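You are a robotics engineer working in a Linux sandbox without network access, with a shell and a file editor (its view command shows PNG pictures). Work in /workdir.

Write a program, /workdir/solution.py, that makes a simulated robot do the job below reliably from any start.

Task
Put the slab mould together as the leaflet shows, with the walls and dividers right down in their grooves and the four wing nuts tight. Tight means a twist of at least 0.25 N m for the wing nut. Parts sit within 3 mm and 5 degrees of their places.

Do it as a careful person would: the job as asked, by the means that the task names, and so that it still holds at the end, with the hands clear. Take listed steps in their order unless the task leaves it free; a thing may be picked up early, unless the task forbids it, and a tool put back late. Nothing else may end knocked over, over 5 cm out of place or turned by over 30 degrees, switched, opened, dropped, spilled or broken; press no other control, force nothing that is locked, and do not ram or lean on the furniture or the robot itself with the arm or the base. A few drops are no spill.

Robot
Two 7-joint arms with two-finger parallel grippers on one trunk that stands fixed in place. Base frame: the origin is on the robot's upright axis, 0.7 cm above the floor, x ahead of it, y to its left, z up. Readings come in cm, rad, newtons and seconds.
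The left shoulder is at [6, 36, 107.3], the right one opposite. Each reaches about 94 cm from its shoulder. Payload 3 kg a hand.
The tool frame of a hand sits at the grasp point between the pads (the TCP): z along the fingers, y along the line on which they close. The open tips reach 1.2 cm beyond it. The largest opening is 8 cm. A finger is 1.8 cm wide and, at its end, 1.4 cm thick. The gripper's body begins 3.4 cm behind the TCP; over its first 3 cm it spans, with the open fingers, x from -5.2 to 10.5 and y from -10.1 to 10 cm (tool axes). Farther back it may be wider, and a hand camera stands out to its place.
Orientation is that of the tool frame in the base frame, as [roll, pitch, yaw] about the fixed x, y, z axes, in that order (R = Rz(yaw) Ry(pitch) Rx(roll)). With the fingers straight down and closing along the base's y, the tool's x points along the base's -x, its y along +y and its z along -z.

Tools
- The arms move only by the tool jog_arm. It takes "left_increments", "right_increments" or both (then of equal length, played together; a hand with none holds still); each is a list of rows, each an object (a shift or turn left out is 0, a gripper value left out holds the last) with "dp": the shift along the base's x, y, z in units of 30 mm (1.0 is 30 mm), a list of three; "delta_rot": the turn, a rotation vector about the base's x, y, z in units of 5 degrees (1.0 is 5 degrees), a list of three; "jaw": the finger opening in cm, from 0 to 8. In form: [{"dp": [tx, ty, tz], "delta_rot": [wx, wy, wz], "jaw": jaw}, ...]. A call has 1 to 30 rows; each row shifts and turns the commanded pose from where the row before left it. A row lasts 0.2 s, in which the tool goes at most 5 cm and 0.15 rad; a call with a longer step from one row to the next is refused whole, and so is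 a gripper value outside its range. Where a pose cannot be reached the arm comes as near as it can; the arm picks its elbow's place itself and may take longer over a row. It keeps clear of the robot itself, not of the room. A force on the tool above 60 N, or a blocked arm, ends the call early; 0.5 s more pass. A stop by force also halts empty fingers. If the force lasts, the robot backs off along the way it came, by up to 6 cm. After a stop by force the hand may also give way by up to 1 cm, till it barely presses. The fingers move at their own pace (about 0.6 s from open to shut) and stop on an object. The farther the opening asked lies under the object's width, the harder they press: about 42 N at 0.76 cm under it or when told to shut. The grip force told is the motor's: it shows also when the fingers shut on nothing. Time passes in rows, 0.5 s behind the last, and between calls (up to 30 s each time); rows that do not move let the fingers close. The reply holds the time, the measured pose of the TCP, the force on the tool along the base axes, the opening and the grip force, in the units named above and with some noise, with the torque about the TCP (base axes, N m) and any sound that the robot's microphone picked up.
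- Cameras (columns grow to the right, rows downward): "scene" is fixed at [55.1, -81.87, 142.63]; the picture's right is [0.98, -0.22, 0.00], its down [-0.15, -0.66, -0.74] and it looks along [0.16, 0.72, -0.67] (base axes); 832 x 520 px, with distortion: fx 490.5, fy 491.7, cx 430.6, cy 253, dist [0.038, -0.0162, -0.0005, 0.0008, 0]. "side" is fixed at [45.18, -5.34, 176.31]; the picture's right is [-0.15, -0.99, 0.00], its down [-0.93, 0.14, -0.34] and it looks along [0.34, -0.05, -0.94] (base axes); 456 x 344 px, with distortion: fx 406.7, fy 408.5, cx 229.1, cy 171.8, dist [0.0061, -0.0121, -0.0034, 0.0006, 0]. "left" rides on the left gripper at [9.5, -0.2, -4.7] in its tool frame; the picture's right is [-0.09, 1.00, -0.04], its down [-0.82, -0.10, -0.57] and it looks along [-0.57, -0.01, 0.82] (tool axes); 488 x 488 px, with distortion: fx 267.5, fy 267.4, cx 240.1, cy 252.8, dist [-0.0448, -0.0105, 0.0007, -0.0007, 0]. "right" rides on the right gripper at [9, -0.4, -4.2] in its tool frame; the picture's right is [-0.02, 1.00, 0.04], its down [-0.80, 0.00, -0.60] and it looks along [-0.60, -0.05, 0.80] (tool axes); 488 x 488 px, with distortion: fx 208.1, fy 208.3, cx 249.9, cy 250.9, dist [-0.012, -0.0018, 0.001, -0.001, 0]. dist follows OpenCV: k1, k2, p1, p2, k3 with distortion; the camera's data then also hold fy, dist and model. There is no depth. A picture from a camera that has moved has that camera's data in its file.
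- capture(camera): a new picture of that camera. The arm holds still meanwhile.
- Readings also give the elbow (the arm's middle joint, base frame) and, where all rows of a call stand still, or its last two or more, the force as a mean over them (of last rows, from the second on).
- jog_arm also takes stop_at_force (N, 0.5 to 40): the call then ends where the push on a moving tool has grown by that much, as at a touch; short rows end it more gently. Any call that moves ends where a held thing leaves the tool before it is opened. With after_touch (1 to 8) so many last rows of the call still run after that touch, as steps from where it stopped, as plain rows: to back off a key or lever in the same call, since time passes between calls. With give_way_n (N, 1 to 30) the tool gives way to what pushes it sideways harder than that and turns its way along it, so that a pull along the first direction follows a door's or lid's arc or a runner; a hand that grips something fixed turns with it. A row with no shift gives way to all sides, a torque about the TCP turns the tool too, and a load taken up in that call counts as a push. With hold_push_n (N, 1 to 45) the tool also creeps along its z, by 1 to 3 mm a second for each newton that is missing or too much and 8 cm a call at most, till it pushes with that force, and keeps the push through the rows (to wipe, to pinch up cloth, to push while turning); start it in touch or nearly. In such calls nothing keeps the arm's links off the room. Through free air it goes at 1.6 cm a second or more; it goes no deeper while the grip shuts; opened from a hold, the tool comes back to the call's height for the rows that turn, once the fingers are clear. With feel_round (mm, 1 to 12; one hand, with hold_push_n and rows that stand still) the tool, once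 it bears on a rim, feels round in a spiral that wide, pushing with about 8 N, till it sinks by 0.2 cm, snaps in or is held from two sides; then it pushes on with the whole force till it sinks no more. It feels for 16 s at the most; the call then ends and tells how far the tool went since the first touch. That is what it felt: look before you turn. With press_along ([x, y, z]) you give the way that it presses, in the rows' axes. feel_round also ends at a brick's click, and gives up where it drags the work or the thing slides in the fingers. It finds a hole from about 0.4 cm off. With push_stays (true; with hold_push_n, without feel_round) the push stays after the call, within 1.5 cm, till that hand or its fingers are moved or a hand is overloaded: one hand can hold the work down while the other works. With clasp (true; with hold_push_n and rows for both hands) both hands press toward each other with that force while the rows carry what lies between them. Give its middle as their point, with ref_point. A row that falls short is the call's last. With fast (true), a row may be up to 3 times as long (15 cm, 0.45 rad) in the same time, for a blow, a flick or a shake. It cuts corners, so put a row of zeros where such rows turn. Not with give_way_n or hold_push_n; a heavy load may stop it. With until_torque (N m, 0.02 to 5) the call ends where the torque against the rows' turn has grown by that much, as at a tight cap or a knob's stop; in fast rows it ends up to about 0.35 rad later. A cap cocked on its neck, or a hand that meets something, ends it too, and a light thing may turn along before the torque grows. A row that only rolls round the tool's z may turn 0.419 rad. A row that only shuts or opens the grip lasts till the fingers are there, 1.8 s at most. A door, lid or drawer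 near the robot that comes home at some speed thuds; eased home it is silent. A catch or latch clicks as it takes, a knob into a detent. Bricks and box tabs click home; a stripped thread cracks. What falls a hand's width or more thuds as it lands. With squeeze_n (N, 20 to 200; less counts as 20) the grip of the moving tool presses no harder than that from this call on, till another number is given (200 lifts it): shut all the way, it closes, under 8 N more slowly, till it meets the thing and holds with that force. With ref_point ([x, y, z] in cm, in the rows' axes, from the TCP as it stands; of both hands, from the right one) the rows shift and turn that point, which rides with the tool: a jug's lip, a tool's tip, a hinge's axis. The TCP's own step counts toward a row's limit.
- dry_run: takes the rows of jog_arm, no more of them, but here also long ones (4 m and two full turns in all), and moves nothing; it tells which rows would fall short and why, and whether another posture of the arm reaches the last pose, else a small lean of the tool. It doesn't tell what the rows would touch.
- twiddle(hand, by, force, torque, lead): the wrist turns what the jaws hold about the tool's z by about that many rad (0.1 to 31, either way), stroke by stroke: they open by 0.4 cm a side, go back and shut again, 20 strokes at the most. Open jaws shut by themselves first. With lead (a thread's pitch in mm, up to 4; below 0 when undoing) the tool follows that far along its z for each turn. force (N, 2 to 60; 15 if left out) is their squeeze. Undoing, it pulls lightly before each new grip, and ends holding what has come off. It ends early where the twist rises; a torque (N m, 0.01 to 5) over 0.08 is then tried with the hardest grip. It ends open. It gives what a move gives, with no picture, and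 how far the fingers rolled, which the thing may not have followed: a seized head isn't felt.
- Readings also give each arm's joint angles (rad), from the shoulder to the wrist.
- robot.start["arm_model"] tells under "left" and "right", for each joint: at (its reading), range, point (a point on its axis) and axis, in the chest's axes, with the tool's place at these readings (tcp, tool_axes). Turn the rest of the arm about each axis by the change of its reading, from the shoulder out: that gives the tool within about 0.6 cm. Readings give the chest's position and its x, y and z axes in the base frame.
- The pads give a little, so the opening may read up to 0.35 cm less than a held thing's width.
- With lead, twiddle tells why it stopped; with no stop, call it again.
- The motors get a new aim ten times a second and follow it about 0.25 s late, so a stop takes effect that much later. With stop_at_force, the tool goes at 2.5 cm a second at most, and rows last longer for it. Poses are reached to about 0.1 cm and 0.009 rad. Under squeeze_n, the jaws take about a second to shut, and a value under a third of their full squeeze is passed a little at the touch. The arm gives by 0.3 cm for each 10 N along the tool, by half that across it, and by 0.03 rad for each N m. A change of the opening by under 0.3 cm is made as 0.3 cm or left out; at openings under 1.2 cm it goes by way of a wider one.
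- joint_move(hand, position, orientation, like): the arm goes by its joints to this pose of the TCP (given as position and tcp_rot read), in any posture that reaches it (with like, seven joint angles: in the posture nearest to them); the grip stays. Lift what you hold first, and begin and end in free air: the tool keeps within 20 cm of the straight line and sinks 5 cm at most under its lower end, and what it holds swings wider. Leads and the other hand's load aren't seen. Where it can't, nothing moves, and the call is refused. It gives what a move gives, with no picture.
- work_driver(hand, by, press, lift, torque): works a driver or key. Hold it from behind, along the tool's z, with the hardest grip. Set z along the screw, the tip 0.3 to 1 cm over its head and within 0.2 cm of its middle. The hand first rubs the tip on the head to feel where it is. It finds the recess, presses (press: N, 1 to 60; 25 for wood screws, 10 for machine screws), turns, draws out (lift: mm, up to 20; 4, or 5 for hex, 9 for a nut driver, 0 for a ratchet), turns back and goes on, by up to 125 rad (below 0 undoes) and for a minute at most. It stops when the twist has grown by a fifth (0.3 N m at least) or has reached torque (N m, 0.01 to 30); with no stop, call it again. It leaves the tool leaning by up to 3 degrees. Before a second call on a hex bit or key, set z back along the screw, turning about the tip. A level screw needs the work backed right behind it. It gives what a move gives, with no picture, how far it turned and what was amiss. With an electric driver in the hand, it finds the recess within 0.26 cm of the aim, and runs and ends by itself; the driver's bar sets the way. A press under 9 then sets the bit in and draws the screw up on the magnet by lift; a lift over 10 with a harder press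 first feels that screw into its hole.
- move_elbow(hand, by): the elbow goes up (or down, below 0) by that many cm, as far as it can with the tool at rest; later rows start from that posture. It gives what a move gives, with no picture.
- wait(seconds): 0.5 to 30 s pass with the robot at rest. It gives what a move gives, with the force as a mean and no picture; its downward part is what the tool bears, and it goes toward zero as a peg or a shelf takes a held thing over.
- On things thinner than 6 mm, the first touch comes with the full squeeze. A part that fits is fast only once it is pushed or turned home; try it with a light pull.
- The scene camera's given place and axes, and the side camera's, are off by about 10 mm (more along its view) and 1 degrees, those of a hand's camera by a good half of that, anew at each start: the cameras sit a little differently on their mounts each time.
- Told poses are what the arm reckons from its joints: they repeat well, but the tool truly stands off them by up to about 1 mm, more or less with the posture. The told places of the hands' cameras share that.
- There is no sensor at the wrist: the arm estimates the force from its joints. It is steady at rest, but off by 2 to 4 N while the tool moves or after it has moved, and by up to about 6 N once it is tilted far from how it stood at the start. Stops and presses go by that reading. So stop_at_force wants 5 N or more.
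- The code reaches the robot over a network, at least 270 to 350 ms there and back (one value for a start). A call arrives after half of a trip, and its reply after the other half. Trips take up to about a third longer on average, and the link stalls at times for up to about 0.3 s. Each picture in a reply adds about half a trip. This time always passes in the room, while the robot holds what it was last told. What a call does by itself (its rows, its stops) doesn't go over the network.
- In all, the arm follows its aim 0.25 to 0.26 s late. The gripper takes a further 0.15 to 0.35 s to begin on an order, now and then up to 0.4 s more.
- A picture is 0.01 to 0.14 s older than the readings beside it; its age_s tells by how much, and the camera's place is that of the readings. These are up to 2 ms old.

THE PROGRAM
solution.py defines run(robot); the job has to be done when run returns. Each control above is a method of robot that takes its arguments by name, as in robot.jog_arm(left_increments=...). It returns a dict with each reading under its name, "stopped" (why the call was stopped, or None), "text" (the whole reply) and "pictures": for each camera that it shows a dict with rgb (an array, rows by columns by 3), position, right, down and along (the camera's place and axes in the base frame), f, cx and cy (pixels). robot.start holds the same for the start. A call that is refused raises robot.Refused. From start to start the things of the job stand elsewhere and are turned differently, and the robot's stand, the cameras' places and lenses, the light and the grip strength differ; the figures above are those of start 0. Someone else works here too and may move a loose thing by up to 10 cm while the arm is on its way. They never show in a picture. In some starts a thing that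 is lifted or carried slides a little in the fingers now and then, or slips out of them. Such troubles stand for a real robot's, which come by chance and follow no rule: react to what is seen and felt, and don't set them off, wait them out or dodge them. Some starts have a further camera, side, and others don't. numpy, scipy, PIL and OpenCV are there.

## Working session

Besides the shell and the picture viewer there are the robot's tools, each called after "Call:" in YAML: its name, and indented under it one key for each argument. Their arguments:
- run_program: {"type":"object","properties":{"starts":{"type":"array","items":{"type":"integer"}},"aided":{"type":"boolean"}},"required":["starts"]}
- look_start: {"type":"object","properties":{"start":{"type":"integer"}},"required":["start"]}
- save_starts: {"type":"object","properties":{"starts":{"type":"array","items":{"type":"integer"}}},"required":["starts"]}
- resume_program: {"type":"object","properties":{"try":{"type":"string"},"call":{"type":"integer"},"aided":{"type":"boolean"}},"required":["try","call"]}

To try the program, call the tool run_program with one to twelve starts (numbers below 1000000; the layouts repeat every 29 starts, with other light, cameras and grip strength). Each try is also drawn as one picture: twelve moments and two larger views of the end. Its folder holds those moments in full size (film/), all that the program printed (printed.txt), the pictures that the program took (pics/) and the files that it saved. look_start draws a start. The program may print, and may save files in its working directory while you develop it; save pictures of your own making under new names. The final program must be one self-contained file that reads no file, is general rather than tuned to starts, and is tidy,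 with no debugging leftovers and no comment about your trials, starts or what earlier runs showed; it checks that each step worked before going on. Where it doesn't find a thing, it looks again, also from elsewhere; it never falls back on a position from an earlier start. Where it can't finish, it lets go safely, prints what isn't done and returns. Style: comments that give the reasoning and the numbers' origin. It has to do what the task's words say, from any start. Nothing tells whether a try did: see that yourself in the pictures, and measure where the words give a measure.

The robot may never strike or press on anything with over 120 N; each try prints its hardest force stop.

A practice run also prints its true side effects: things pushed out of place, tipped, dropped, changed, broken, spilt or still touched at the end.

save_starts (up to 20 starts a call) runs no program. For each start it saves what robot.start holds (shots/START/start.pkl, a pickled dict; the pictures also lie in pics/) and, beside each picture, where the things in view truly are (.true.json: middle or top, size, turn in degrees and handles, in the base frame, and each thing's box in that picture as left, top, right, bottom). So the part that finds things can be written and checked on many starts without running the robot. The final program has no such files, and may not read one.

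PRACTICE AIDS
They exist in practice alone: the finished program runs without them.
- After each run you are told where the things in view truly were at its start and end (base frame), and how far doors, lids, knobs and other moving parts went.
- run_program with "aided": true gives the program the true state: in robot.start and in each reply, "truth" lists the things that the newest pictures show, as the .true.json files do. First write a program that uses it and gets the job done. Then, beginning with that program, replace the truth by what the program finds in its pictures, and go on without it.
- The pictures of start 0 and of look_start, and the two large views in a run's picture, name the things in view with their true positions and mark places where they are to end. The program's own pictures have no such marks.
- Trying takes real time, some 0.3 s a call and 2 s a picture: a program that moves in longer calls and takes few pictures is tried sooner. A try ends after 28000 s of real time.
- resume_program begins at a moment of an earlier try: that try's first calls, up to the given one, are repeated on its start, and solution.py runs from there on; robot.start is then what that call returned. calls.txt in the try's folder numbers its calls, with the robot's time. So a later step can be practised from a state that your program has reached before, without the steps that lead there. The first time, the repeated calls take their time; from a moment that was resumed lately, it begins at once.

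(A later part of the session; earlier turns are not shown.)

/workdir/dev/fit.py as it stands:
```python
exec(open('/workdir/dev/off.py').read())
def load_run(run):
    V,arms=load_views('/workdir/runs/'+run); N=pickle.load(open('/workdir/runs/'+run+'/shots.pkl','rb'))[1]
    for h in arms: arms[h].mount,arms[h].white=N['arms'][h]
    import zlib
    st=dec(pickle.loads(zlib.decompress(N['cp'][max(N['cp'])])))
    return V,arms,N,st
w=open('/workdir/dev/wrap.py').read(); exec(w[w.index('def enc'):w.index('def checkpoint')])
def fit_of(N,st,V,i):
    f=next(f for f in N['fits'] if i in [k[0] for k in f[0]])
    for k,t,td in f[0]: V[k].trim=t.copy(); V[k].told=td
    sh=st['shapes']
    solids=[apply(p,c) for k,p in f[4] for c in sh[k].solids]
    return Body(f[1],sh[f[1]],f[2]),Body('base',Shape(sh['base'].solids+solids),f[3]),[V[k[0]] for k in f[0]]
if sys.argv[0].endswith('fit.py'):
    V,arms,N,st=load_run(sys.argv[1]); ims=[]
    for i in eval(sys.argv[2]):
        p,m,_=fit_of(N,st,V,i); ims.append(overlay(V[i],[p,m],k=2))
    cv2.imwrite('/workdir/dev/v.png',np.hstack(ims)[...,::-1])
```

Call:
run_program:
  starts: [166,167,168,169,171,170,172,173,174,178,181,183]
  aided: true

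```text
start 166: the program ran to its end; ended at 3015 s after 1231 calls; force stops 0; side effects: none; picture: runs/031_start166/film.png
truly, at the start (base frame, cm): slab mould base middle [79.6, -10.6, 79.1], turned -93.0 degrees; long mould wall middle [79.6, 28.4, 78.0], turned 174.0 degrees; short mould wall middle [84.2, 18.0, 78.0], turned 174.0 degrees; long white divider middle [76.2, -30.6, 77.7], turned 178.0 degrees; short blue divider middle [74.1, -39.9, 77.7], turned 178.0 degrees; clamp bar middle [72.1, -47.6, 76.0], turned -179.0 degrees; long mould wall middle [79.1, 23.7, 78.0], turned 174.0 degrees; short mould wall middle [83.7, 13.3, 78.0], turned -6.0 degrees; long white divider middle [75.7, -34.9, 77.7], turned 178.0 degrees; short blue divider middle [74.0, -43.8, 77.7], turned 178.0 degrees; clamp bar middle [73.8, -51.7, 76.0], turned 178.0 degrees; wing nut middle [69.7, 20.6, 76.1], turned 70.0 degrees; wing nut middle [71.1, 14.1, 76.3], turned -158.0 degrees; wing nut middle [65.2, 21.7, 76.1], turned -71.0 degrees; wing nut middle [64.0, 14.2, 76.1], turned 99.0 degrees; divider board middle [74.1, -41.4, 75.6], turned -92.0 degrees
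truly, at the end (base frame, cm): slab mould base middle [65.1, -6.1, 79.1], turned -91.0 degrees; long mould wall middle [57.4, -5.9, 78.8], turned -91.0 degrees; short mould wall middle [65.5, 4.5, 78.8], turned 178.0 degrees; long white divider middle [67.7, -6.1, 79.1], turned -92.0 degrees; short blue divider middle [65.3, -2.6, 79.1], turned 178.0 degrees; clamp bar middle [65.5, 4.5, 82.1], turned 178.0 degrees; long mould wall middle [72.9, -6.3, 78.8], turned 89.0 degrees; short mould wall middle [64.9, -16.7, 78.8], turned -1.0 degrees; long white divider middle [62.7, -6.0, 79.1], turned -92.0 degrees; short blue divider middle [65.1, -9.5, 79.1], turned 178.0 degrees; clamp bar middle [64.9, -16.6, 82.1], turned 179.0 degrees; wing nut middle [55.7, 4.8, 83.7], turned -137.0 degrees; wing nut middle [55.2, -16.4, 83.7], turned 115.0 degrees; wing nut middle [74.6, -16.9, 83.7], turned 41.0 degrees; wing nut middle [75.1, 4.3, 83.7], turned 100.0 degrees; divider board middle [74.1, -41.3, 75.6], turned -92.0 degrees
Trying again: the long wall slipped out of the fingers
Trying again: the clamp bar slipped out of the fingers
Trying again: the left hand did not arrive: stopped in row 8 (left hand): the held thing left the tool; the commanded pose is now the measured one
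Trying again: the fingers met something above the wing nut

start 167: the program ran to its end; ended at 1902 s after 675 calls; force stops 0; side effects: none; picture: runs/031_start167/film.png
truly, at the start (base frame, cm): slab mould base middle [78.1, -5.1, 77.6], turned -108.0 degrees; long mould wall middle [80.5, 32.0, 76.5], turned 170.0 degrees; short mould wall middle [84.3, 21.3, 76.5], turned 170.0 degrees; long white divider middle [71.2, -25.7, 76.1], turned 176.0 degrees; short blue divider middle [71.1, -32.3, 76.1], turned 174.0 degrees; clamp bar middle [70.1, -41.3, 74.4], turned 176.0 degrees; long mould wall middle [79.6, 27.4, 76.5], turned 170.0 degrees; short mould wall middle [83.4, 16.6, 76.5], turned -10.0 degrees; long white divider middle [69.9, -29.3, 76.1], turned 166.0 degrees; short blue divider middle [70.4, -37.6, 76.1], turned 176.0 degrees; clamp bar middle [69.8, -45.5, 74.4], turned 176.0 degrees; wing nut middle [72.3, 24.4, 74.8], turned 94.0 degrees; wing nut middle [70.6, 19.5, 74.8], turned 179.0 degrees; wing nut middle [65.8, 23.7, 74.8], turned 141.0 degrees; wing nut middle [64.5, 21.0, 74.8], turned -58.0 degrees; divider board middle [70.5, -35.1, 74.1], turned -94.0 degrees
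truly, at the end (base frame, cm): slab mould base middle [65.0, -1.1, 77.6], turned -104.0 degrees; long mould wall middle [57.5, 0.8, 77.3], turned 76.0 degrees; short mould wall middle [62.6, -11.4, 77.3], turned -14.0 degrees; long white divider middle [69.7, -19.2, 73.3], turned 169.0 degrees; short blue divider middle [71.1, -32.3, 76.1], turned 174.0 degrees; clamp bar middle [70.1, -41.3, 74.4], turned 176.0 degrees; long mould wall middle [72.6, -2.9, 77.3], turned 76.0 degrees; short mould wall middle [67.6, 9.3, 77.3], turned -14.0 degrees; long white divider middle [67.4, -1.7, 77.6], turned -104.0 degrees; short blue divider middle [70.4, -37.6, 76.1], turned 176.0 degrees; clamp bar middle [69.8, -45.5, 74.4], turned 176.0 degrees; wing nut middle [72.4, 24.1, 74.8], turned 95.0 degrees; wing nut middle [70.9, 19.4, 74.8], turned 152.0 degrees; wing nut middle [65.9, 23.2, 74.8], turned 140.0 degrees; wing nut middle [64.6, 20.6, 74.8], turned -58.0 degrees; divider board middle [70.5, -35.1, 74.1], turned -94.0 degrees
Trying again: the long wall slipped out of the fingers
Trying again: the other hand missed the long wall
Trying again: the short wall slipped out of the fingers
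Trying again: the left hand did not arrive: stopped in row 8 (left hand): the held thing left the tool; the commanded pose is now the measured one
Trying again: the white divider slipped out of the fingers
Trying again: found no way to stand the white divider up
Trying again: found no way to stand the white divider up
Trying again: found no way to stand the white divider up
Trying again: found no way to stand the white divider up
Trying again: found no way to stand the white divider up
Trying again: found no way to stand the white divider up
Trying again: found no way to stand the white divider up
Trying again: found no way to stand the white divider up
Trying again: found no way to stand the white divider up
Trying again: found no way to stand the white divider up
Not done: white divider, 1 of 2 not in place
Not done: blue divider, 2 of 2 not in place
Not done: clamp bar, 2 of 2 not in place
Not done: wing nut, 4 of 4 not in place

start 168: the program ran to its end; ended at 2833 s after 1210 calls; force stops 0; side effects: none; picture: runs/031_start168/film.png
truly, at the start (base frame, cm): slab mould base middle [73.8, -3.0, 79.4], turned -87.0 degrees; long mould wall middle [74.4, 32.7, 78.3], turned -180.0 degrees; short mould wall middle [80.1, 22.7, 78.3], turned -180.0 degrees; long white divider middle [70.1, -24.1, 78.0], turned -25.0 degrees; short blue divider middle [66.3, -33.9, 78.0], turned 158.0 degrees; clamp bar middle [63.7, -39.5, 76.3], turned 163.0 degrees; long mould wall middle [75.6, 27.9, 78.3], turned 180.0 degrees; short mould wall middle [80.1, 18.0, 78.3], turned 0.0 degrees; long white divider middle [70.1, -29.6, 78.0], turned 165.0 degrees; short blue divider middle [66.6, -36.4, 78.0], turned 161.0 degrees; clamp bar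 middle [61.8, -42.9, 76.3], turned 162.0 degrees; wing nut middle [66.4, 22.6, 76.6], turned -15.0 degrees; wing nut middle [66.3, 15.8, 76.4], turned 28.0 degrees; wing nut middle [58.3, 26.5, 75.6], turned 85.0 degrees; wing nut middle [60.2, 22.2, 76.4], turned -56.0 degrees; wall board middle [74.4, 25.1, 75.9], turned -90.0 degrees
truly, at the end (base frame, cm): slab mould base middle [66.3, -2.9, 79.4], turned -97.0 degrees; long mould wall middle [58.5, -1.9, 79.1], turned -97.0 degrees; short mould wall middle [67.6, 7.7, 79.2], turned 173.0 degrees; long white divider middle [63.8, -2.6, 79.4], turned 83.0 degrees; short blue divider middle [65.8, -6.2, 79.4], turned 173.0 degrees; clamp bar middle [67.6, 7.7, 82.4], turned 173.0 degrees; long mould wall middle [74.1, -3.8, 79.2], turned -97.0 degrees; short mould wall middle [65.0, -13.5, 79.2], turned -7.0 degrees; long white divider middle [68.7, -3.2, 79.4], turned -97.0 degrees; short blue divider middle [66.6, 0.6, 79.4], turned 173.0 degrees; clamp bar middle [64.9, -13.5, 82.4], turned 173.0 degrees; wing nut middle [55.3, -12.3, 84.0], turned -51.0 degrees; wing nut middle [74.7, -14.6, 84.0], turned 83.0 degrees; wing nut middle [57.9, 8.9, 84.0], turned -155.0 degrees; wing nut middle [77.3, 6.5, 84.0], turned -5.0 degrees; divider board middle [67.5, -33.8, 75.9], turned -109.0 degrees
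Trying again: the long wall slipped out of the fingers
Trying again: the short wall slipped out of the fingers
Trying again: the wing nut has moved
Trying again: the fingers met something above the wing nut
Trying again: the fingers met something above the wing nut
Trying again: the fingers met something above the wing nut

start 169: the program ran to its end; ended at 2720 s after 1071 calls; force stops 0; side effects: slab bar0 was dropped, not set down; slab end0 was dropped, not set down; slab side1 was dropped, not set down; picture: runs/031_start169/film.png
truly, at the start (base frame, cm): slab mould base middle [79.3, 6.2, 78.7], turned -97.0 degrees; long mould wall middle [72.7, 43.2, 77.6], turned 180.0 degrees; short mould wall middle [78.8, 32.5, 77.6], turned 180.0 degrees; long white divider middle [81.4, -15.5, 77.2], turned -25.0 degrees; short blue divider middle [78.8, -23.9, 77.2], turned -13.0 degrees; clamp bar middle [77.8, -32.4, 75.4], turned 161.0 degrees; long mould wall middle [72.7, 38.1, 77.6], turned 180.0 degrees; short mould wall middle [78.8, 27.5, 77.6], turned 0.0 degrees; long white divider middle [79.7, -19.7, 77.2], turned 167.0 degrees; short blue divider middle [77.8, -28.0, 77.2], turned 167.0 degrees; clamp bar middle [75.9, -36.3, 75.4], turned 163.0 degrees; wing nut middle [67.9, 33.4, 75.8], turned -154.0 degrees; wing nut middle [66.5, 25.6, 75.8], turned -40.0 degrees; wing nut middle [61.3, 33.3, 75.8], turned 74.0 degrees; wing nut middle [58.1, 27.6, 75.8], turned -72.0 degrees; wall board middle [72.7, 35.1, 75.0], turned -90.0 degrees
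truly, at the end (base frame, cm): slab mould base middle [66.3, 6.3, 78.7], turned -92.0 degrees; long mould wall middle [74.7, 6.0, 78.5], turned 88.0 degrees; short mould wall middle [66.7, 17.7, 78.5], turned 178.0 degrees; long white divider middle [63.7, 6.3, 78.7], turned -92.0 degrees; short blue divider middle [66.4, 9.9, 78.7], turned -1.0 degrees; clamp bar middle [66.7, 17.6, 82.0], turned -2.0 degrees; long mould wall middle [57.9, 6.5, 78.5], turned -92.0 degrees; short mould wall middle [66.1, -5.1, 78.5], turned -2.0 degrees; long white divider middle [69.0, 6.2, 78.7], turned -92.0 degrees; short blue divider middle [66.3, 2.6, 78.7], turned 178.0 degrees; clamp bar middle [66.0, -5.1, 82.0], turned 178.0 degrees; wing nut middle [56.2, 18.0, 83.7], turned 16.0 degrees; wing nut middle [64.7, 22.5, 74.7], turned 178.0 degrees; wing nut middle [55.6, -4.8, 83.7], turned -170.0 degrees; wing nut middle [77.1, 17.3, 83.7], turned 35.0 degrees; wall board middle [72.4, 35.9, 75.0], turned -88.0 degrees
Trying again: the left hand did not arrive: stopped in row 2 (left hand): the held thing left the tool; the commanded pose is now the measured one
Trying again: the long wall slipped out of the fingers
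Trying again: the short wall slipped out of the fingers
Trying again: the fingers missed the short wall
Trying again: the fingers missed the short wall
Trying again: the white divider slipped out of the fingers
Trying again: the clamp bar slipped out of the fingers
Trying again: found no way to move the wing nut
Trying again: found no way to move the wing nut
Trying again: found no way to move the wing nut
Trying again: found no way to move the wing nut
Trying again: found no way to move the wing nut
Trying again: found no way to move the wing nut
Trying again: found no way to move the wing nut
Trying again: found no way to move the wing nut
Not done: wing nut, 1 of 4 not in place
Not done: wing nut, 3 not known to be tight

start 171: the program ran to its end; ended at 3353 s after 1361 calls; force stops 0; side effects: none; picture: runs/031_start171/film.png
truly, at the start (base frame, cm): slab mould base middle [77.6, 7.2, 79.2], turned -85.0 degrees; long mould wall middle [72.3, 43.9, 78.1], turned -173.0 degrees; short mould wall middle [79.6, 34.0, 78.1], turned -173.0 degrees; long white divider middle [76.4, -13.6, 77.7], turned -178.0 degrees; short blue divider middle [76.6, -22.1, 77.7], turned -17.0 degrees; clamp bar middle [78.5, -29.1, 75.9], turned -179.0 degrees; long mould wall middle [72.9, 38.9, 78.1], turned -173.0 degrees; short mould wall middle [80.3, 29.0, 78.1], turned 7.0 degrees; long white divider middle [76.5, -17.9, 77.7], turned -178.0 degrees; short blue divider middle [76.7, -26.4, 77.7], turned -178.0 degrees; clamp bar middle [76.9, -35.0, 75.9], turned -178.0 degrees; wing nut middle [68.8, 31.8, 76.3], turned 82.0 degrees; wing nut middle [68.5, 26.4, 76.3], turned 13.0 degrees; wing nut middle [60.4, 29.9, 76.0], turned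 94.0 degrees; wing nut middle [59.4, 25.4, 76.0], turned -85.0 degrees; wall board middle [73.3, 35.8, 75.5], turned -83.0 degrees
truly, at the end (base frame, cm): slab mould base middle [63.7, 6.4, 79.2], turned -85.0 degrees; long mould wall middle [72.1, 7.1, 79.0], turned 95.0 degrees; short mould wall middle [62.7, 17.9, 79.0], turned -175.0 degrees; long white divider middle [61.1, 6.1, 79.2], turned -85.0 degrees; short blue divider middle [63.4, 9.9, 79.2], turned 5.0 degrees; clamp bar middle [62.7, 17.8, 82.5], turned 5.0 degrees; long mould wall middle [55.3, 5.7, 79.0], turned -85.0 degrees; short mould wall middle [64.8, -5.1, 79.0], turned 5.0 degrees; long white divider middle [66.4, 6.5, 79.2], turned -85.0 degrees; short blue divider middle [64.1, 2.6, 79.2], turned -175.0 degrees; clamp bar middle [64.7, -5.0, 82.5], turned -175.0 degrees; wing nut middle [54.2, -5.9, 84.2], turned 54.0 degrees; wing nut middle [73.1, 18.7, 84.2], turned 156.0 degrees; wing nut middle [75.1, -4.1, 84.2], turned -66.0 degrees; wing nut middle [52.2, 16.9, 84.2], turned -30.0 degrees; wall board middle [73.5, 35.9, 75.5], turned -83.0 degrees
Trying again: the clamp bar has moved
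Trying again: the fingers met something above the wing nut
Trying again: the fingers met something above the wing nut
Trying again: the fingers missed the wing nut
Trying again: the fingers met something above the wing nut
Trying again: found no way to move the wing nut

start 170: the program ran to its end; ended at 3049 s after 1169 calls; force stops 0; side effects: none; picture: runs/031_start170/film.png
truly, at the start (base frame, cm): slab mould base middle [81.5, 0.1, 78.0], turned 169.0 degrees; long mould wall middle [76.8, 34.7, 76.9], turned -172.0 degrees; short mould wall middle [82.3, 26.8, 76.9], turned 7.0 degrees; long white divider middle [79.3, -24.6, 76.5], turned -7.0 degrees; short blue divider middle [78.7, -31.3, 76.5], turned 176.0 degrees; clamp bar middle [75.5, -38.5, 74.7], turned 174.0 degrees; long mould wall middle [75.6, 31.6, 76.9], turned -173.0 degrees; short mould wall middle [82.9, 21.8, 76.9], turned 7.0 degrees; long white divider middle [78.1, -28.5, 76.5], turned 173.0 degrees; short blue divider middle [77.5, -33.7, 76.5], turned 180.0 degrees; clamp bar middle [77.8, -44.0, 74.7], turned 176.0 degrees; wing nut middle [68.1, 24.9, 75.1], turned -20.0 degrees; wing nut middle [70.3, 18.6, 75.1], turned 94.0 degrees; wing nut middle [62.9, 24.3, 74.8], turned -141.0 degrees; wing nut middle [65.0, 21.4, 74.8], turned 32.0 degrees; wall board middle [76.0, 28.6, 74.4], turned -83.0 degrees
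truly, at the end (base frame, cm): slab mould base middle [63.9, -2.9, 77.9], turned 180.0 degrees; long mould wall middle [63.8, -11.2, 77.6], turned 0.0 degrees; short mould wall middle [75.3, -2.9, 77.8], turned 90.0 degrees; long white divider middle [63.8, -5.5, 77.9], turned 0.0 degrees; short blue divider middle [67.4, -2.9, 77.9], turned -91.0 degrees; clamp bar middle [52.5, -2.8, 80.9], turned -90.0 degrees; long mould wall middle [63.9, 5.5, 77.6], turned 180.0 degrees; short mould wall middle [52.4, -2.8, 77.4], turned -90.0 degrees; long white divider middle [63.9, -0.2, 77.9], turned 180.0 degrees; short blue divider middle [60.2, -2.9, 77.8], turned -91.0 degrees; clamp bar middle [75.2, -2.9, 81.3], turned -90.0 degrees; wing nut middle [52.5, 7.6, 82.6], turned -141.0 degrees; wing nut middle [75.2, 7.5, 83.0], turned 52.0 degrees; wing nut middle [52.4, -13.2, 82.6], turned 165.0 degrees; wing nut middle [75.1, -13.3, 83.0], turned 80.0 degrees; wall board middle [76.1, 28.1, 74.4], turned -84.0 degrees
Trying again: the long wall slipped out of the fingers
Trying again: found no way to move the long wall
Trying again: the short wall slipped out of the fingers
Trying again: the white divider slipped out of the fingers
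Trying again: the blue divider slipped out of the fingers

start 172: the program ran to its end; ended at 2385 s after 887 calls; force stops 0; side effects: none; picture: runs/031_start172/film.png
truly, at the start (base frame, cm): slab mould base middle [82.3, -10.4, 78.8], turned 6.0 degrees; long mould wall middle [80.5, 28.6, 77.7], turned -169.0 degrees; short mould wall middle [88.0, 19.9, 77.7], turned -169.0 degrees; long white divider middle [82.6, -30.9, 77.4], turned -179.0 degrees; short blue divider middle [82.8, -38.9, 77.4], turned -179.0 degrees; clamp bar middle [82.9, -46.7, 75.7], turned -179.0 degrees; long mould wall middle [81.4, 23.9, 77.7], turned -169.0 degrees; short mould wall middle [89.0, 15.2, 77.7], turned 11.0 degrees; long white divider middle [83.5, -36.4, 77.4], turned -180.0 degrees; short blue divider middle [82.8, -42.9, 77.4], turned -179.0 degrees; clamp bar middle [83.0, -50.9, 75.7], turned -179.0 degrees; wing nut middle [77.1, 18.0, 75.8], turned 96.0 degrees; wing nut middle [78.4, 12.1, 75.8], turned -100.0 degrees; wing nut middle [69.7, 16.7, 76.1], turned -170.0 degrees; wing nut middle [69.4, 11.9, 75.8], turned 64.0 degrees; wall board middle [82.0, 21.1, 75.3], turned -79.0 degrees
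truly, at the end (base frame, cm): slab mould base middle [66.9, -6.4, 78.7], turned 16.0 degrees; long mould wall middle [70.3, -14.2, 81.7], turned 17.0 degrees; short mould wall middle [77.4, -3.3, 78.6], turned 108.0 degrees; long white divider middle [67.6, -8.7, 78.7], turned -164.0 degrees; short blue divider middle [70.2, -5.4, 78.7], turned -74.0 degrees; clamp bar middle [81.3, -43.8, 76.9], turned -159.0 degrees; long mould wall middle [64.8, 1.2, 78.4], turned -164.0 degrees; short mould wall middle [55.9, -9.6, 78.2], turned -80.0 degrees; long white divider middle [66.3, -4.0, 78.6], turned -164.0 degrees; short blue divider middle [63.6, -7.3, 78.6], turned -74.0 degrees; clamp bar middle [45.4, 4.7, 79.8], turned 151.0 degrees; wing nut middle [77.1, 18.1, 75.8], turned 97.0 degrees; wing nut middle [78.4, 12.2, 75.8], turned -100.0 degrees; wing nut middle [69.7, 16.7, 76.1], turned -170.0 degrees; wing nut middle [69.4, 12.0, 75.8], turned 64.0 degrees; wall board middle [82.0, 21.1, 75.3], turned -79.0 degrees
Trying again: the long wall slipped out of the fingers
Trying again: the short wall slipped out of the fingers
Trying again: the blue divider slipped out of the fingers
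Trying again: the clamp bar slipped out of the fingers
Trying again: found no way to stand the clamp bar up
Trying again: found no way to stand the clamp bar up
Trying again: found no way to stand the clamp bar up
Trying again: found no way to stand the clamp bar up
Trying again: found no way to stand the clamp bar up
Trying again: found no way to stand the clamp bar up
Trying again: can't make out the long wall
Trying again: the right hand did not arrive: None
Trying again: no long wall is to be seen
Trying again: no long wall is to be seen
Trying again: no long wall is to be seen
Not done: long wall, 1 of 2 not in place
Not done: clamp bar, 1 of 2 not in place
Not done: wing nut, 4 of 4 not in place

start 173: the program ran to its end; ended at 3039 s after 925 calls; force stops 0; side effects: none; picture: runs/031_start173/film.png
truly, at the start (base frame, cm): slab mould base middle [79.7, 7.3, 79.0], turned -90.0 degrees; long mould wall middle [77.6, 43.1, 77.9], turned 174.0 degrees; short mould wall middle [82.3, 32.5, 77.9], turned 174.0 degrees; long white divider middle [79.6, -20.0, 77.5], turned -178.0 degrees; short blue divider middle [79.8, -24.4, 77.5], turned 177.0 degrees; clamp bar middle [80.5, -33.9, 75.8], turned -180.0 degrees; long mould wall middle [77.1, 38.3, 77.9], turned 174.0 degrees; short mould wall middle [81.8, 27.7, 77.9], turned -6.0 degrees; long white divider middle [80.9, -22.0, 77.5], turned -179.0 degrees; short blue divider middle [81.1, -30.1, 77.5], turned -178.0 degrees; clamp bar middle [81.3, -38.1, 75.8], turned -179.0 degrees; wing nut middle [70.9, 34.9, 76.2], turned 47.0 degrees; wing nut middle [70.0, 31.0, 76.2], turned -45.0 degrees; wing nut middle [66.1, 35.1, 76.2], turned -143.0 degrees; wing nut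 middle [62.0, 25.8, 75.1], turned 173.0 degrees; divider board middle [81.0, -27.6, 75.5], turned -89.0 degrees
truly, at the end (base frame, cm): slab mould base middle [68.9, 1.4, 79.0], turned -90.0 degrees; long mould wall middle [76.8, 1.4, 78.7], turned -90.0 degrees; short mould wall middle [69.0, 12.2, 78.7], turned -180.0 degrees; long white divider middle [71.3, 1.5, 79.0], turned -90.0 degrees; short blue divider middle [68.8, -4.7, 81.3], turned 1.0 degrees; clamp bar middle [80.2, -32.5, 75.8], turned 178.0 degrees; long mould wall middle [60.9, 1.3, 78.7], turned -90.0 degrees; short mould wall middle [68.8, -9.5, 78.7], turned 0.0 degrees; long white divider middle [66.4, 1.4, 79.0], turned -90.0 degrees; short blue divider middle [68.8, -2.0, 79.0], turned 1.0 degrees; clamp bar middle [80.8, -36.7, 75.8], turned 179.0 degrees; wing nut middle [70.9, 34.9, 76.2], turned 47.0 degrees; wing nut middle [70.0, 31.0, 76.2], turned -45.0 degrees; wing nut middle [66.1, 35.1, 76.2], turned -143.0 degrees; wing nut middle [62.0, 25.8, 75.1], turned 173.0 degrees; wall board middle [76.8, 35.4, 75.5], turned -96.0 degrees
Trying again: the long wall slipped out of the fingers
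Trying again: the blue divider slipped out of the fingers
Trying again: the fingers missed the blue divider
Trying again: the blue divider does not go in
Trying again: the blue divider does not go in
Trying again: found no way to move the blue divider
Trying again: found no way to move the blue divider
Trying again: found no way to move the blue divider
Trying again: found no way to move the blue divider
Trying again: found no way to move the blue divider
Trying again: found no way to move the blue divider
Trying again: found no way to move the blue divider
Trying again: found no way to move the blue divider
Not done: blue divider, 2 of 2 not in place
Not done: clamp bar, 2 of 2 not in place
Not done: wing nut, 4 of 4 not in place

start 174: the program ran to its end; ended at 2076 s after 669 calls; force stops 0; side effects: slab bar0 on the floor; picture: runs/031_start174/film.png
truly, at the start (base frame, cm): slab mould base middle [79.1, -11.7, 78.0], turned -95.0 degrees; long mould wall middle [77.3, 27.8, 76.9], turned 178.0 degrees; short mould wall middle [82.8, 17.2, 76.9], turned 178.0 degrees; long white divider middle [69.1, -29.8, 76.5], turned 174.0 degrees; short blue divider middle [68.3, -38.0, 76.5], turned 174.0 degrees; clamp bar middle [54.7, -27.5, 74.7], turned -95.0 degrees; long mould wall middle [77.1, 22.9, 76.9], turned 178.0 degrees; short mould wall middle [84.0, 12.2, 76.9], turned -2.0 degrees; long white divider middle [68.9, -32.6, 76.5], turned 173.0 degrees; short blue divider middle [67.9, -42.1, 76.5], turned 174.0 degrees; clamp bar middle [67.9, -49.0, 74.7], turned -180.0 degrees; wing nut middle [72.0, 19.4, 75.1], turned -122.0 degrees; wing nut middle [70.6, 11.0, 75.1], turned 134.0 degrees; wing nut middle [66.3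, 19.0, 75.1], turned -111.0 degrees; wing nut middle [62.7, 9.2, 74.1], turned 156.0 degrees; wall board middle [77.0, 19.9, 74.4], turned -92.0 degrees
truly, at the end (base frame, cm): slab mould base middle [62.4, -10.0, 78.0], turned -95.0 degrees; long mould wall middle [54.3, -9.4, 77.7], turned -95.0 degrees; short mould wall middle [61.5, -21.1, 77.7], turned 175.0 degrees; long white divider middle [68.3, -27.2, 74.8], turned 175.0 degrees; short blue divider middle [68.4, -37.5, 76.5], turned 174.0 degrees; clamp bar middle [46.5, -7.5, 0.0], turned -96.0 degrees; long mould wall middle [70.5, -10.7, 77.7], turned 85.0 degrees; short mould wall middle [63.4, 1.0, 77.7], turned 175.0 degrees; long white divider middle [65.0, -10.4, 78.0], turned -95.0 degrees; short blue divider middle [68.0, -41.6, 76.5], turned 174.0 degrees; clamp bar middle [67.9, -48.9, 74.7], turned -180.0 degrees; wing nut middle [70.4, 21.7, 75.1], turned -63.0 degrees; wing nut middle [70.7, 10.7, 75.1], turned 143.0 degrees; wing nut middle [66.1, 19.5, 75.1], turned -107.0 degrees; wing nut middle [62.7, 9.2, 74.0], turned 156.0 degrees; divider board middle [68.2, -39.3, 74.4], turned -96.0 degrees
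Trying again: the clamp bar slipped out of the fingers
Trying again: the long wall slipped out of the fingers
Trying again: the short wall slipped out of the fingers
Trying again: found no way to move the white divider
Trying again: found no way to move the white divider
Trying again: found no way to move the white divider
Trying again: found no way to move the white divider
Trying again: found no way to move the white divider
Trying again: found no way to move the white divider
Trying again: found no way to move the white divider
Trying again: the white divider slipped out of the fingers
Trying again: found no way to stand the white divider up
Trying again: found no way to stand the white divider up
Trying again: found no way to stand the white divider up
Trying again: found no way to stand the white divider up
Not done: white divider, 1 of 2 not in place
Not done: blue divider, 2 of 2 not in place
Not done: clamp bar, 2 of 2 not in place
Not done: wing nut, 4 of 4 not in place

start 178: the program ran to its end; ended at 3162 s after 1303 calls; force stops 0; side effects: none; picture: runs/031_start178/film.png
truly, at the start (base frame, cm): slab mould base middle [80.3, 2.0, 79.4], turned 174.0 degrees; long mould wall middle [82.5, 40.3, 78.3], turned 170.0 degrees; short mould wall middle [86.4, 29.5, 78.3], turned 170.0 degrees; long white divider middle [73.1, -18.4, 78.0], turned 180.0 degrees; short blue divider middle [72.5, -27.6, 78.0], turned 179.0 degrees; clamp bar middle [73.4, -33.9, 76.3], turned -180.0 degrees; long mould wall middle [81.7, 35.6, 78.3], turned 170.0 degrees; short mould wall middle [85.6, 24.8, 78.3], turned -10.0 degrees; long white divider middle [71.0, -22.8, 78.0], turned -166.0 degrees; short blue divider middle [74.2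, -29.2, 78.0], turned 179.0 degrees; clamp bar middle [73.0, -38.4, 76.3], turned 180.0 degrees; wing nut middle [73.7, 30.8, 76.6], turned 38.0 degrees; wing nut middle [71.2, 27.0, 76.3], turned -44.0 degrees; wing nut middle [64.9, 33.4, 75.6], turned 163.0 degrees; wing nut middle [66.4, 22.6, 75.6], turned -106.0 degrees; wall board middle [81.2, 32.8, 75.9], turned -100.0 degrees
truly, at the end (base frame, cm): slab mould base middle [67.2, -1.9, 79.4], turned -176.0 degrees; long mould wall middle [67.7, -9.8, 79.2], turned 4.0 degrees; short mould wall middle [77.9, -1.2, 79.2], turned 94.0 degrees; long white divider middle [67.4, -4.3, 79.4], turned 4.0 degrees; short blue divider middle [70.7, -1.7, 79.4], turned -87.0 degrees; clamp bar middle [77.8, -1.2, 82.4], turned -86.0 degrees; long mould wall middle [66.7, 5.9, 79.2], turned -176.0 degrees; short mould wall middle [56.5, -2.6, 79.2], turned -86.0 degrees; long white divider middle [67.1, 0.6, 79.4], turned -176.0 degrees; short blue divider middle [63.8, -2.1, 79.4], turned -87.0 degrees; clamp bar middle [56.5, -2.6, 82.4], turned -86.0 degrees; wing nut middle [77.2, 8.6, 84.1], turned -7.0 degrees; wing nut middle [55.8, 7.2, 84.1], turned 171.0 degrees; wing nut middle [57.1, -12.4, 84.1], turned -7.0 degrees; wing nut middle [78.5, -11.0, 84.1], turned -24.0 degrees; divider board middle [72.9, -29.0, 75.9], turned -88.0 degrees
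Trying again: the white divider slipped out of the fingers
Trying again: the clamp bar slipped out of the fingers
Trying again: the clamp bar slipped out of the fingers
Trying again: the left hand did not arrive: stopped in row 14 (left hand): the held thing left the tool; the commanded pose is now the measured one

start 181: the program ran to its end; ended at 1891 s after 656 calls; force stops 0; side effects: none; picture: runs/031_start181/film.png
truly, at the start (base frame, cm): slab mould base middle [80.9, -4.6, 79.0], turned 83.0 degrees; long mould wall middle [77.2, 32.0, 77.8], turned 173.0 degrees; short mould wall middle [82.0, 20.5, 77.8], turned 173.0 degrees; long white divider middle [71.7, -25.3, 77.5], turned 164.0 degrees; short blue divider middle [68.6, -33.1, 77.5], turned 164.0 degrees; clamp bar middle [67.5, -44.1, 75.6], turned 157.0 degrees; long mould wall middle [76.6, 26.9, 77.8], turned 173.0 degrees; short mould wall middle [81.4, 15.4, 77.8], turned -7.0 degrees; long white divider middle [70.3, -30.7, 77.5], turned 164.0 degrees; short blue divider middle [68.8, -37.4, 77.5], turned 158.0 degrees; clamp bar middle [61.1, -46.5, 75.6], turned 149.0 degrees; wing nut middle [70.3, 20.5, 76.0], turned -70.0 degrees; wing nut middle [67.2, 17.6, 76.0], turned -18.0 degrees; wing nut middle [61.1, 20.7, 75.7], turned -34.0 degrees; wing nut middle [62.0, 13.9, 74.9], turned -142.0 degrees; divider board middle [68.7, -36.4, 75.2], turned -106.0 degrees
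truly, at the end (base frame, cm): slab mould base middle [64.8, -3.2, 79.0], turned 84.0 degrees; long mould wall middle [56.3, -2.4, 78.7], turned -96.0 degrees; short mould wall middle [66.0, 8.3, 78.7], turned 174.0 degrees; long white divider middle [72.4, -23.2, 75.5], turned 168.0 degrees; short blue divider middle [68.6, -33.1, 77.5], turned 164.0 degrees; clamp bar middle [67.5, -44.1, 75.6], turned 157.0 degrees; long mould wall middle [73.2, -4.1, 78.7], turned 84.0 degrees; short mould wall middle [63.6, -14.8, 78.7], turned -6.0 degrees; long white divider middle [77.1, -23.1, 75.5], turned 169.0 degrees; short blue divider middle [68.8, -37.4, 77.5], turned 158.0 degrees; clamp bar middle [61.1, -46.5, 75.6], turned 149.0 degrees; wing nut middle [70.5, 21.0, 76.0], turned -72.0 degrees; wing nut middle [67.3, 18.1, 76.0], turned -19.0 degrees; wing nut middle [61.2, 21.1, 75.6], turned -32.0 degrees; wing nut middle [67.1, 43.2, 74.7], turned 64.0 degrees; divider board middle [68.7, -36.4, 75.2], turned -106.0 degrees
Trying again: the long wall slipped out of the fingers
Trying again: the short wall slipped out of the fingers
Trying again: the white divider slipped out of the fingers
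Trying again: the fingers missed the white divider
Trying again: found no way to stand the white divider up
Trying again: found no way to stand the white divider up
Trying again: found no way to stand the white divider up
Trying again: found no way to stand the white divider up
Trying again: found no way to stand the white divider up
Trying again: found no way to stand the white divider up
Trying again: found no way to stand the white divider up
Trying again: found no way to stand the white divider up
Not done: white divider, 2 of 2 not in place
Not done: blue divider, 2 of 2 not in place
Not done: clamp bar, 2 of 2 not in place
Not done: wing nut, 4 of 4 not in place

start 183: the program ran to its end; ended at 3604 s after 1513 calls; force stops 0; side effects: none; picture: runs/031_start183/film.png
truly, at the start (base frame, cm): slab mould base middle [77.8, 0.1, 79.5], turned -90.0 degrees; long mould wall middle [79.2, 39.7, 78.4], turned 179.0 degrees; short mould wall middle [86.2, 27.6, 78.4], turned -179.0 degrees; long white divider middle [70.6, -18.3, 78.1], turned 164.0 degrees; short blue divider middle [72.4, -27.2, 78.1], turned 174.0 degrees; clamp bar middle [72.8, -34.9, 76.4], turned 169.0 degrees; long mould wall middle [79.1, 35.0, 78.4], turned 179.0 degrees; short mould wall middle [84.6, 24.9, 78.4], turned -1.0 degrees; long white divider middle [72.9, -23.2, 78.1], turned 174.0 degrees; short blue divider middle [70.7, -29.2, 78.1], turned 176.0 degrees; clamp bar middle [71.1, -39.1, 76.4], turned 174.0 degrees; wing nut middle [71.3, 28.9, 76.7], turned -141.0 degrees; wing nut middle [71.9, 21.4, 75.7], turned -89.0 degrees; wing nut middle [63.0, 33.3, 75.7], turned -3.0 degrees; wing nut middle [61.5, 23.3, 75.7], turned 157.0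 degrees; wall board middle [79.0, 32.1, 76.0], turned -91.0 degrees
truly, at the end (base frame, cm): slab mould base middle [67.4, 1.8, 79.5], turned -90.0 degrees; long mould wall middle [75.2, 1.9, 79.3], turned 90.0 degrees; short mould wall middle [67.4, 12.6, 79.3], turned -180.0 degrees; long white divider middle [64.9, 1.8, 79.5], turned -90.0 degrees; short blue divider middle [67.3, 5.2, 79.5], turned 0.0 degrees; clamp bar middle [67.3, 12.5, 82.5], turned -180.0 degrees; long mould wall middle [59.5, 1.8, 79.3], turned -90.0 degrees; short mould wall middle [67.4, -8.9, 79.3], turned 0.0 degrees; long white divider middle [69.9, 1.8, 79.5], turned -90.0 degrees; short blue divider middle [67.4, -1.6, 79.5], turned -180.0 degrees; clamp bar middle [67.4, -8.9, 82.5], turned -180.0 degrees; wing nut middle [57.6, -8.9, 84.2], turned -87.0 degrees; wing nut middle [77.2, -8.9, 84.2], turned 43.0 degrees; wing nut middle [77.1, 12.6, 84.2], turned -79.0 degrees; wing nut middle [57.5, 12.5, 84.2], turned -153.0 degrees; divider board middle [72.3, -28.7, 76.0], turned -96.0 degrees
Trying again: the short wall slipped out of the fingers
Trying again: the blue divider slipped out of the fingers
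Trying again: the clamp bar slipped out of the fingers
Trying again: the fingers met something above the wing nut
Trying again: the fingers met something above the wing nut
Trying again: the fingers met something above the wing nut
Trying again: the fingers met something above the wing nut
Trying again: the fingers met something above the wing nut
Trying again: the fingers met something above the wing nut
Trying again: the fingers met something above the wing nut
```

```bash
cd /workdir; grep -h "nut fit\|pick .* wing\|TROUBLE\|aside\|  left \|set down\|INJECT" runs/031_start183/log.txt | sed -n '/nut fit/,$p' | sed 's/array//g' | cut -c1-175 | head -60
```

```text
1662.4 nut fit 0.75 (([ 0.11, -0.03, -0.04]), ([0., 0., 1.]))
1662.4 pick left wing nut [71.4 28.7 77.2] y39 tilt0 off [0.  0.  0.4] open 2.83 cost 1.71
1673.9   left -0.04 grip 1.22 span 1.43 dz 0.03 [-3.4  1.5  2.3]
1808.6 nut fit 0.83 (([-0.05, -0.04, -0.05]), ([-0.29,  0.96, -0.  ]))
1808.6 aside wing nut to [72.44 29.19 76.59] [-0.29  0.96  0.  ] [71.9 28.8 77.3] y-120 tilt0
1808.6 pick left wing nut [71.5 20.7 76.5] y-90 tilt0 off [0.37 0.85 0.3 ] open 4.00 cost 6.51
1822.8   left -0.01 grip 1.85 span 2.60 dz -0.25 [-1.4  0.6  1.8]
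1829.2   set down [71.8 28.7 77.1] y-120 tilt0 left -0.09 [-2.2  0.9  2. ]
1861.8 nut fit 0.83 (([-0.04, -0.01, -0.01]), ([-0.,  1.,  0.]))
1861.8 aside wing nut to [75.44 36.69 76.61] [-0.  1.  0.] [75.4 37.  77.5] y-120 tilt15
1861.8 pick left wing nut [61.6 23.5 76.7] y-142 tilt15 off [-0.    0.89  0.3 ] open 4.01 cost 11.50
1877.8   left -0.01 grip 3.23 span 3.41 dz -0.26 [-1.9  0.1  2. ]
1885.3   set down [75.4 37.  77.2] y-120 tilt15 left -0.15 [-1.5 -0.1  3. ]
1919.0 nut fit 0.84 (([-0.01, -0.03,  0.07]), ([0.26, 0.97, 0.  ]))
1919.0 aside wing nut to [69.44 45.69 75.8 ] [0.26 0.97 0.  ] [69.2 45.8 76.7] y-120 tilt15
1919.0 pick left wing nut [63.  32.9 76.8] y-3 tilt15 off [0.24 0.88 0.3 ] open 4.00 cost 4.81
1934.8   left 0.03 grip 0.80 span 2.60 dz 0.22 [-1.7  2.9 12.2]
1943.9   set down [68.9 45.6 77. ] y-120 tilt15 left 0.52 [0.4 0.3 2. ]
1975.9 nut fit 0.79 (([ 0.03,  0.42, -0.22]), ([ 0.03,  0.91, -0.42]))
1975.9 aside wing nut to [67.94 30.69 76.53] [ 0.03  0.91 -0.42] [67.9 31.  77.3] y-91 tilt0
1975.9 pick left wing nut [72.2 29.7 77.1] y-25 tilt0 off [ 0.03  0.81 -0.08] open 4.84 cost 1.71
1995.5   left 0.02 grip 3.32 span 3.44 dz -0.08 [-2.3 -0.2  3.3]
2003.2   set down [68. 31. 77.] y-91 tilt0 left -0.21 [-1.  -0.5  2.7]
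2032.2 nut fit 0.79 (([ 0.88, -0.24, -0.05]), ([0.22, 0.98, 0.  ]))
2032.2 aside wing nut to [75.44 29.19 77.09] [0.09 0.41 0.91] [74.9 28.9 77.7] y-150 tilt55
2032.2 pick left wing nut [76.3 36.7 77.4] y-91 tilt10 off [0.18 0.83 0.3 ] open 4.82 cost 3.91
2041.4 TROUBLE the fingers met something above the wing nut
2068.1 nut fit 0.80 (([0.04, 0.01, 0.  ]), ([0.22, 0.98, 0.  ]))
2068.1 aside wing nut to [75.44 29.19 77.09] [0.09 0.41 0.91] [74.9 28.9 77.7] y-150 tilt55
2068.1 pick left wing nut [76.3 36.7 77.4] y-90 tilt10 off [0.19 0.83 0.3 ] open 4.82 cost 7.86
2077.0 TROUBLE the fingers met something above the wing nut
2103.9 nut fit 0.79 (([ 0.05, -0.01, -0.02]), ([0.2 , 0.98, 0.  ]))
2103.9 aside wing nut to [75.44 29.19 77.1 ] [0.08 0.41 0.91] [74.9 28.9 77.7] y-150 tilt55
2103.9 pick left wing nut [76.4 36.7 77.4] y-91 tilt10 off [0.17 0.83 0.3 ] open 4.83 cost 3.91
2111.8 TROUBLE the fingers met something above the wing nut
2138.7 nut fit 0.79 (([-0.02,  0.01,  0.02]), ([ 0.21,  0.98, -0.  ]))
2138.7 aside wing nut to [75.44 29.19 77.09] [0.09 0.41 0.91] [74.9 28.9 77.7] y-150 tilt55
2138.7 pick left wing nut [76.3 36.7 77.4] y-91 tilt10 off [0.18 0.83 0.3 ] open 4.82 cost 7.91
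2145.6 TROUBLE the fingers met something above the wing nut
2175.5 nut fit 0.80 (([ 0.01, -0.  ,  0.  ]), ([0.22, 0.98, 0.  ]))
2175.5 aside wing nut to [76.94 32.19 76.59] [0.22 0.98 0.  ] [76.9 32.5 77.3] y-0 tilt0
2175.5 pick left wing nut [76.4 36.7 77.2] y-1 tilt0 off [0.16 0.69 0.3 ] open 4.00 cost 1.76
2196.5   left 0.03 grip 1.68 span 2.60 dz -0.18 [-1.9  1.8  4.2]
2202.6   set down [77.  32.5 77.1] y-0 tilt0 left -0.12 [-2.   2.3  3. ]
2232.0 nut fit 0.83 (([ 0.03, -0.02,  0.01]), ([-0.  ,  0.91, -0.42]))
2232.0 aside wing nut to [70.94 51.69 76.34] [-0.    0.57  0.82] [71.5 50.8 76.8] y-60 tilt49
2232.0 pick left wing nut [67.7 45.9 76.8] y-32 tilt31 off [-0.01  1.1  -0.21] open 4.83 cost 19.21
2249.9   left 0.01 grip 3.28 span 3.43 dz -0.22 [-0.8 -0.8  3.7]
2258.3   set down [71.3 50.9 76.6] y-60 tilt49 left -0.17 [-1.2  0.1  3.3]
2279.9 nut fit 0.82 (([ 0.08, -0.12, -0.01]), ([0., 0., 1.]))
2279.9 pick left wing nut [71.3 51.  76.5] y45 tilt0 off [0.  0.  0.4] open 2.78 cost 3.96
2291.7   left 0.02 grip 1.29 span 1.38 dz 0.00 [-2.   2.3  2.8]
2424.8 nut fit 0.78 (([ 0.33, -0.07, -0.02]), ([ 0.02,  0.91, -0.42]))
2424.8 aside wing nut to [76.94 38.19 76.51] [ 0.02  0.91 -0.42] [76.9 38.5 77.3] y-90 tilt0
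2424.8 pick left wing nut [68.3 30.9 77.1] y-92 tilt0 off [ 0.02  0.82 -0.08] open 4.83 cost 1.71
2441.8   left 0.02 grip 3.32 span 3.43 dz -0.08 [-1.2  1.4  2.9]
2448.6   set down [76.9 38.4 77. ] y-91 tilt0 left -0.31 [-3.2  1.4  1. ]
2503.5 nut fit 0.78 (([-0.25,  0.09,  0.06]), ([ 0.06,  0.9 , -0.42]))
2503.5 aside wing nut to [67.94 32.19 77.12] [0.04 0.57 0.82] [67.9 33.1 77.6] y87 tilt54
2503.5 pick left wing nut [76.7 38.5 77.4] y-90 tilt26 off [ 0.07  1.01 -0.17] open 4.86 cost 14.81
```

```bash
cd /workdir && cat dev/nutview.py dev/at.py
```

```text
# nutview.py run:t ... -> last 3 pictures before t, cropped round the nearest nut, with boards' outlines
import sys; A=sys.argv[1:]; sys.argv=['x']
exec(open('/workdir/dev/fit.py').read()); import zlib
ims=[]
for a in A:
    r,t=a.split(':'); t=float(t); V,arms,N,_=load_run(r)
    call=min(c[0] for c in N['calls'] if c[1]>t); st=dec(pickle.loads(zlib.decompress(N['cp'][max(k for k in N['cp'] if k<call)])))
    vs=[v for v in V if v.pic['t']<=t][-4:]; tcp=vs[-1].pic['tcp']
    nut=min((b for b in st['loose'] if b.kind=='wing nut'),key=lambda b:np.linalg.norm(b.centre-tcp))
    for v in vs:
        bs=[b.at(shifted(b.pose,.4*Z)) for b in st['boards']]
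        im=overlay(v,[nut]+bs,[],k=3,crop=(nut.centre,65)); ims.append(im)
    print(a,nut.centre,st['bench'].height,[round(float(b.outside(nut.centre[None]-.6*Z)[0]),2) for b in st['boards']])
sheet(ims,'/workdir/dev/v.png',4)
# at.py run:t run:t ...  -> last picture before time t
exec(open('/workdir/dev/off.py').read())
ims=[]
for a in sys.argv[1:]:
    r,t=a.split(':'); S=pickle.load(open(f'/workdir/runs/{r}/shots.pkl','rb'))[0]
    i=max(i for i,p in enumerate(S) if p['t']<=float(t)); im=np.ascontiguousarray(cv2.imdecode(S[i]['png'],1)[::-1,::-1])
    cv2.putText(im,f"{r} #{i} {S[i]['t']}",(5,480),0,.5,(255,0,0),1); ims.append(im)
sheet(ims,'/workdir/dev/v.png',3)
```

```bash
cd /workdir && for r in 183 168 171 166; do grep -B4 "TROUBLE the fingers m.* wing nut" runs/031_start$r/log.txt | grep "pick\|STOP\|TROUBLE" | sed 's/stopped in row.*lin//; s/TROUBLE the fingers//' | cut -c1-100 | sed "s/^/$r/" | awk '/pick/{printf "\n%s",$0;next}{printf " |%s",substr($0,4,45)}'; done; python3 dev/nutview.py 031_start183:2040 >/dev/null
```

```text
1832032.2 pick left wing nut [76.3 36.7 77.4] y-91 tilt10 off [0.18 0.83 0.3 ] open 4.82 cost 3.91 |2041.4   STOP left e [-3.7  0.2  2.9]  |2041.4  met something above the wing nut
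1832068.1 pick left wing nut [76.3 36.7 77.4] y-90 tilt10 off [0.19 0.83 0.3 ] open 4.82 cost 7.86 |2077.0   STOP left e [-0.8 -0.5  2.8]  |2077.0  met something above the wing nut
1832103.9 pick left wing nut [76.4 36.7 77.4] y-91 tilt10 off [0.17 0.83 0.3 ] open 4.83 cost 3.91 |2111.8   STOP left e [-0.3  0.8  2.6]  |2111.8  met something above the wing nut
1832138.7 pick left wing nut [76.3 36.7 77.4] y-91 tilt10 off [0.18 0.83 0.3 ] open 4.82 cost 7.91 |2145.6   STOP left e [-1.5  0.   1.8]  |2145.6  met something above the wing nut
1832503.5 pick left wing nut [76.7 38.5 77.4] y-90 tilt26 off [ 0.07  1.01 -0.17] open 4.86 cost 14.81 |2513.1   STOP left e [-2.3 -0.5  2.7]  |2513.1  met something above the wing nut
1832540.9 pick left wing nut [76.7 38.5 77.4] y-89 tilt26 off [ 0.09  0.99 -0.16] open 4.87 cost 18.81 |2550.4   STOP left e [-0.9 -0.8  2.1]  |2550.4  met something above the wing nut
1832636.2 pick left wing nut [76.8 33.6 77.3] y-101 tilt26 off [ 0.1   0.98 -0.16] open 4.87 cost 14.06 |2645.1   STOP left e [-3.7 -1.2  3.1]  |2645.1  met something above the wing nut
1681865.6 pick left wing nut [69.1 27.2 77.2] y-45 tilt15 off [-0.29  0.5   0.3 ] open 4.55 cost 4.86 |1873.5   STOP left e [ 1.2 -1.9  2.7]  |1873.5  met something above the wing nut
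1681899.0 pick left wing nut [69.1 27.2 77.2] y-45 tilt15 off [-0.29  0.5   0.3 ] open 4.54 cost 8.86 |1906.9   STOP left e [-0.6 -0.3  3. ]  |1906.9  met something above the wing nut
1681934.6 pick left wing nut [69.2 27.2 77. ] y-16 tilt0 off [-0.19  0.33  0.3 ] open 4.56 cost 6.26 |1945.7   STOP left e [-0.1 -2.7  1.8]  |1945.7  met something above the wing nut
1711367.7 pick left wing nut [60.7 30.  76.6] y-176 tilt0 off [-0.16  0.64  0.3 ] open 3.90 cost 17.55 |1379.4   STOP left e [ 0.6 -0.2  1.8]  |1379.4  met something above the wing nut
1711411.4 pick left wing nut [60.7 29.9 76.5] y-177 tilt0 off [-0.14  0.64  0.3 ] open 3.91 cost 21.55 |1423.7   STOP left e [ 2.2 -0.8  1.4]  |1423.7  met something above the wing nut
1712064.6 pick left wing nut [67.7 34.9 76.8] y-46 tilt30 off [-0.26  0.35  0.3 ] open 4.60 cost 9.46 |2078.4   STOP left e [ 0.1 -0.5  0.8]  |2086.8  missed the wing nut
1712217.4 pick left wing nut [67.4 34.7 76.6] y-73 tilt0 off [0.52 0.51 0.3 ] open 4.43 cost 10.01 |2226.8  met something above the wing nut
1661906.0 pick left wing nut [66.5 31.8 76.6] y-45 tilt31 off [ 0.19  0.84 -0.1 ] open 3.71 cost 26.98 |1916.9   STOP left e [-1.2  0.7  1.4]  |1916.9  met something above the wing nut
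```

View /workdir/dev/v.png

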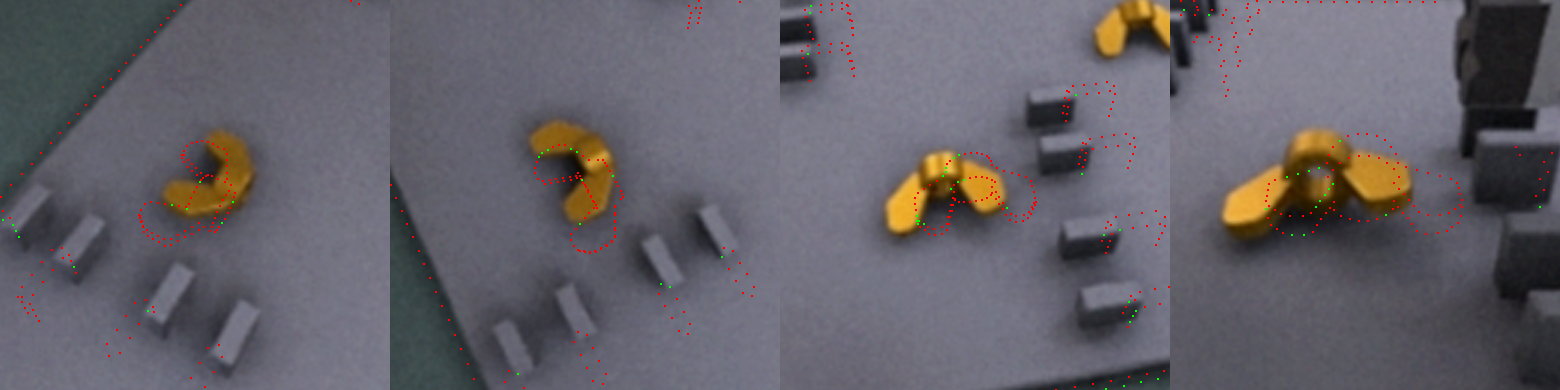

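```bash
cd /workdir && sed -i 's/k=3,crop=(nut.centre,65)/k=2,crop=(nut.centre,65)/' dev/nutview.py && python3 dev/nutview.py 031_start168:1873 031_start171:1379 031_start171:2226 031_start166:1916 | cut -c1-150
```

```text
031_start168:1873 [69.334 27.034 76.681] 74.9668380740741 [45.72, 0.86]
031_start171:1379 [60.401 29.855 76.017] 74.41890189606961 [0.7, 40.83]
031_start171:2226 [67.506 35.156 76.351] 74.41890189606961 [1.03, 45.94]
031_start166:1916 [66.679 31.644 75.99 ] 74.62764512432723 [60.54, 0.44]
```

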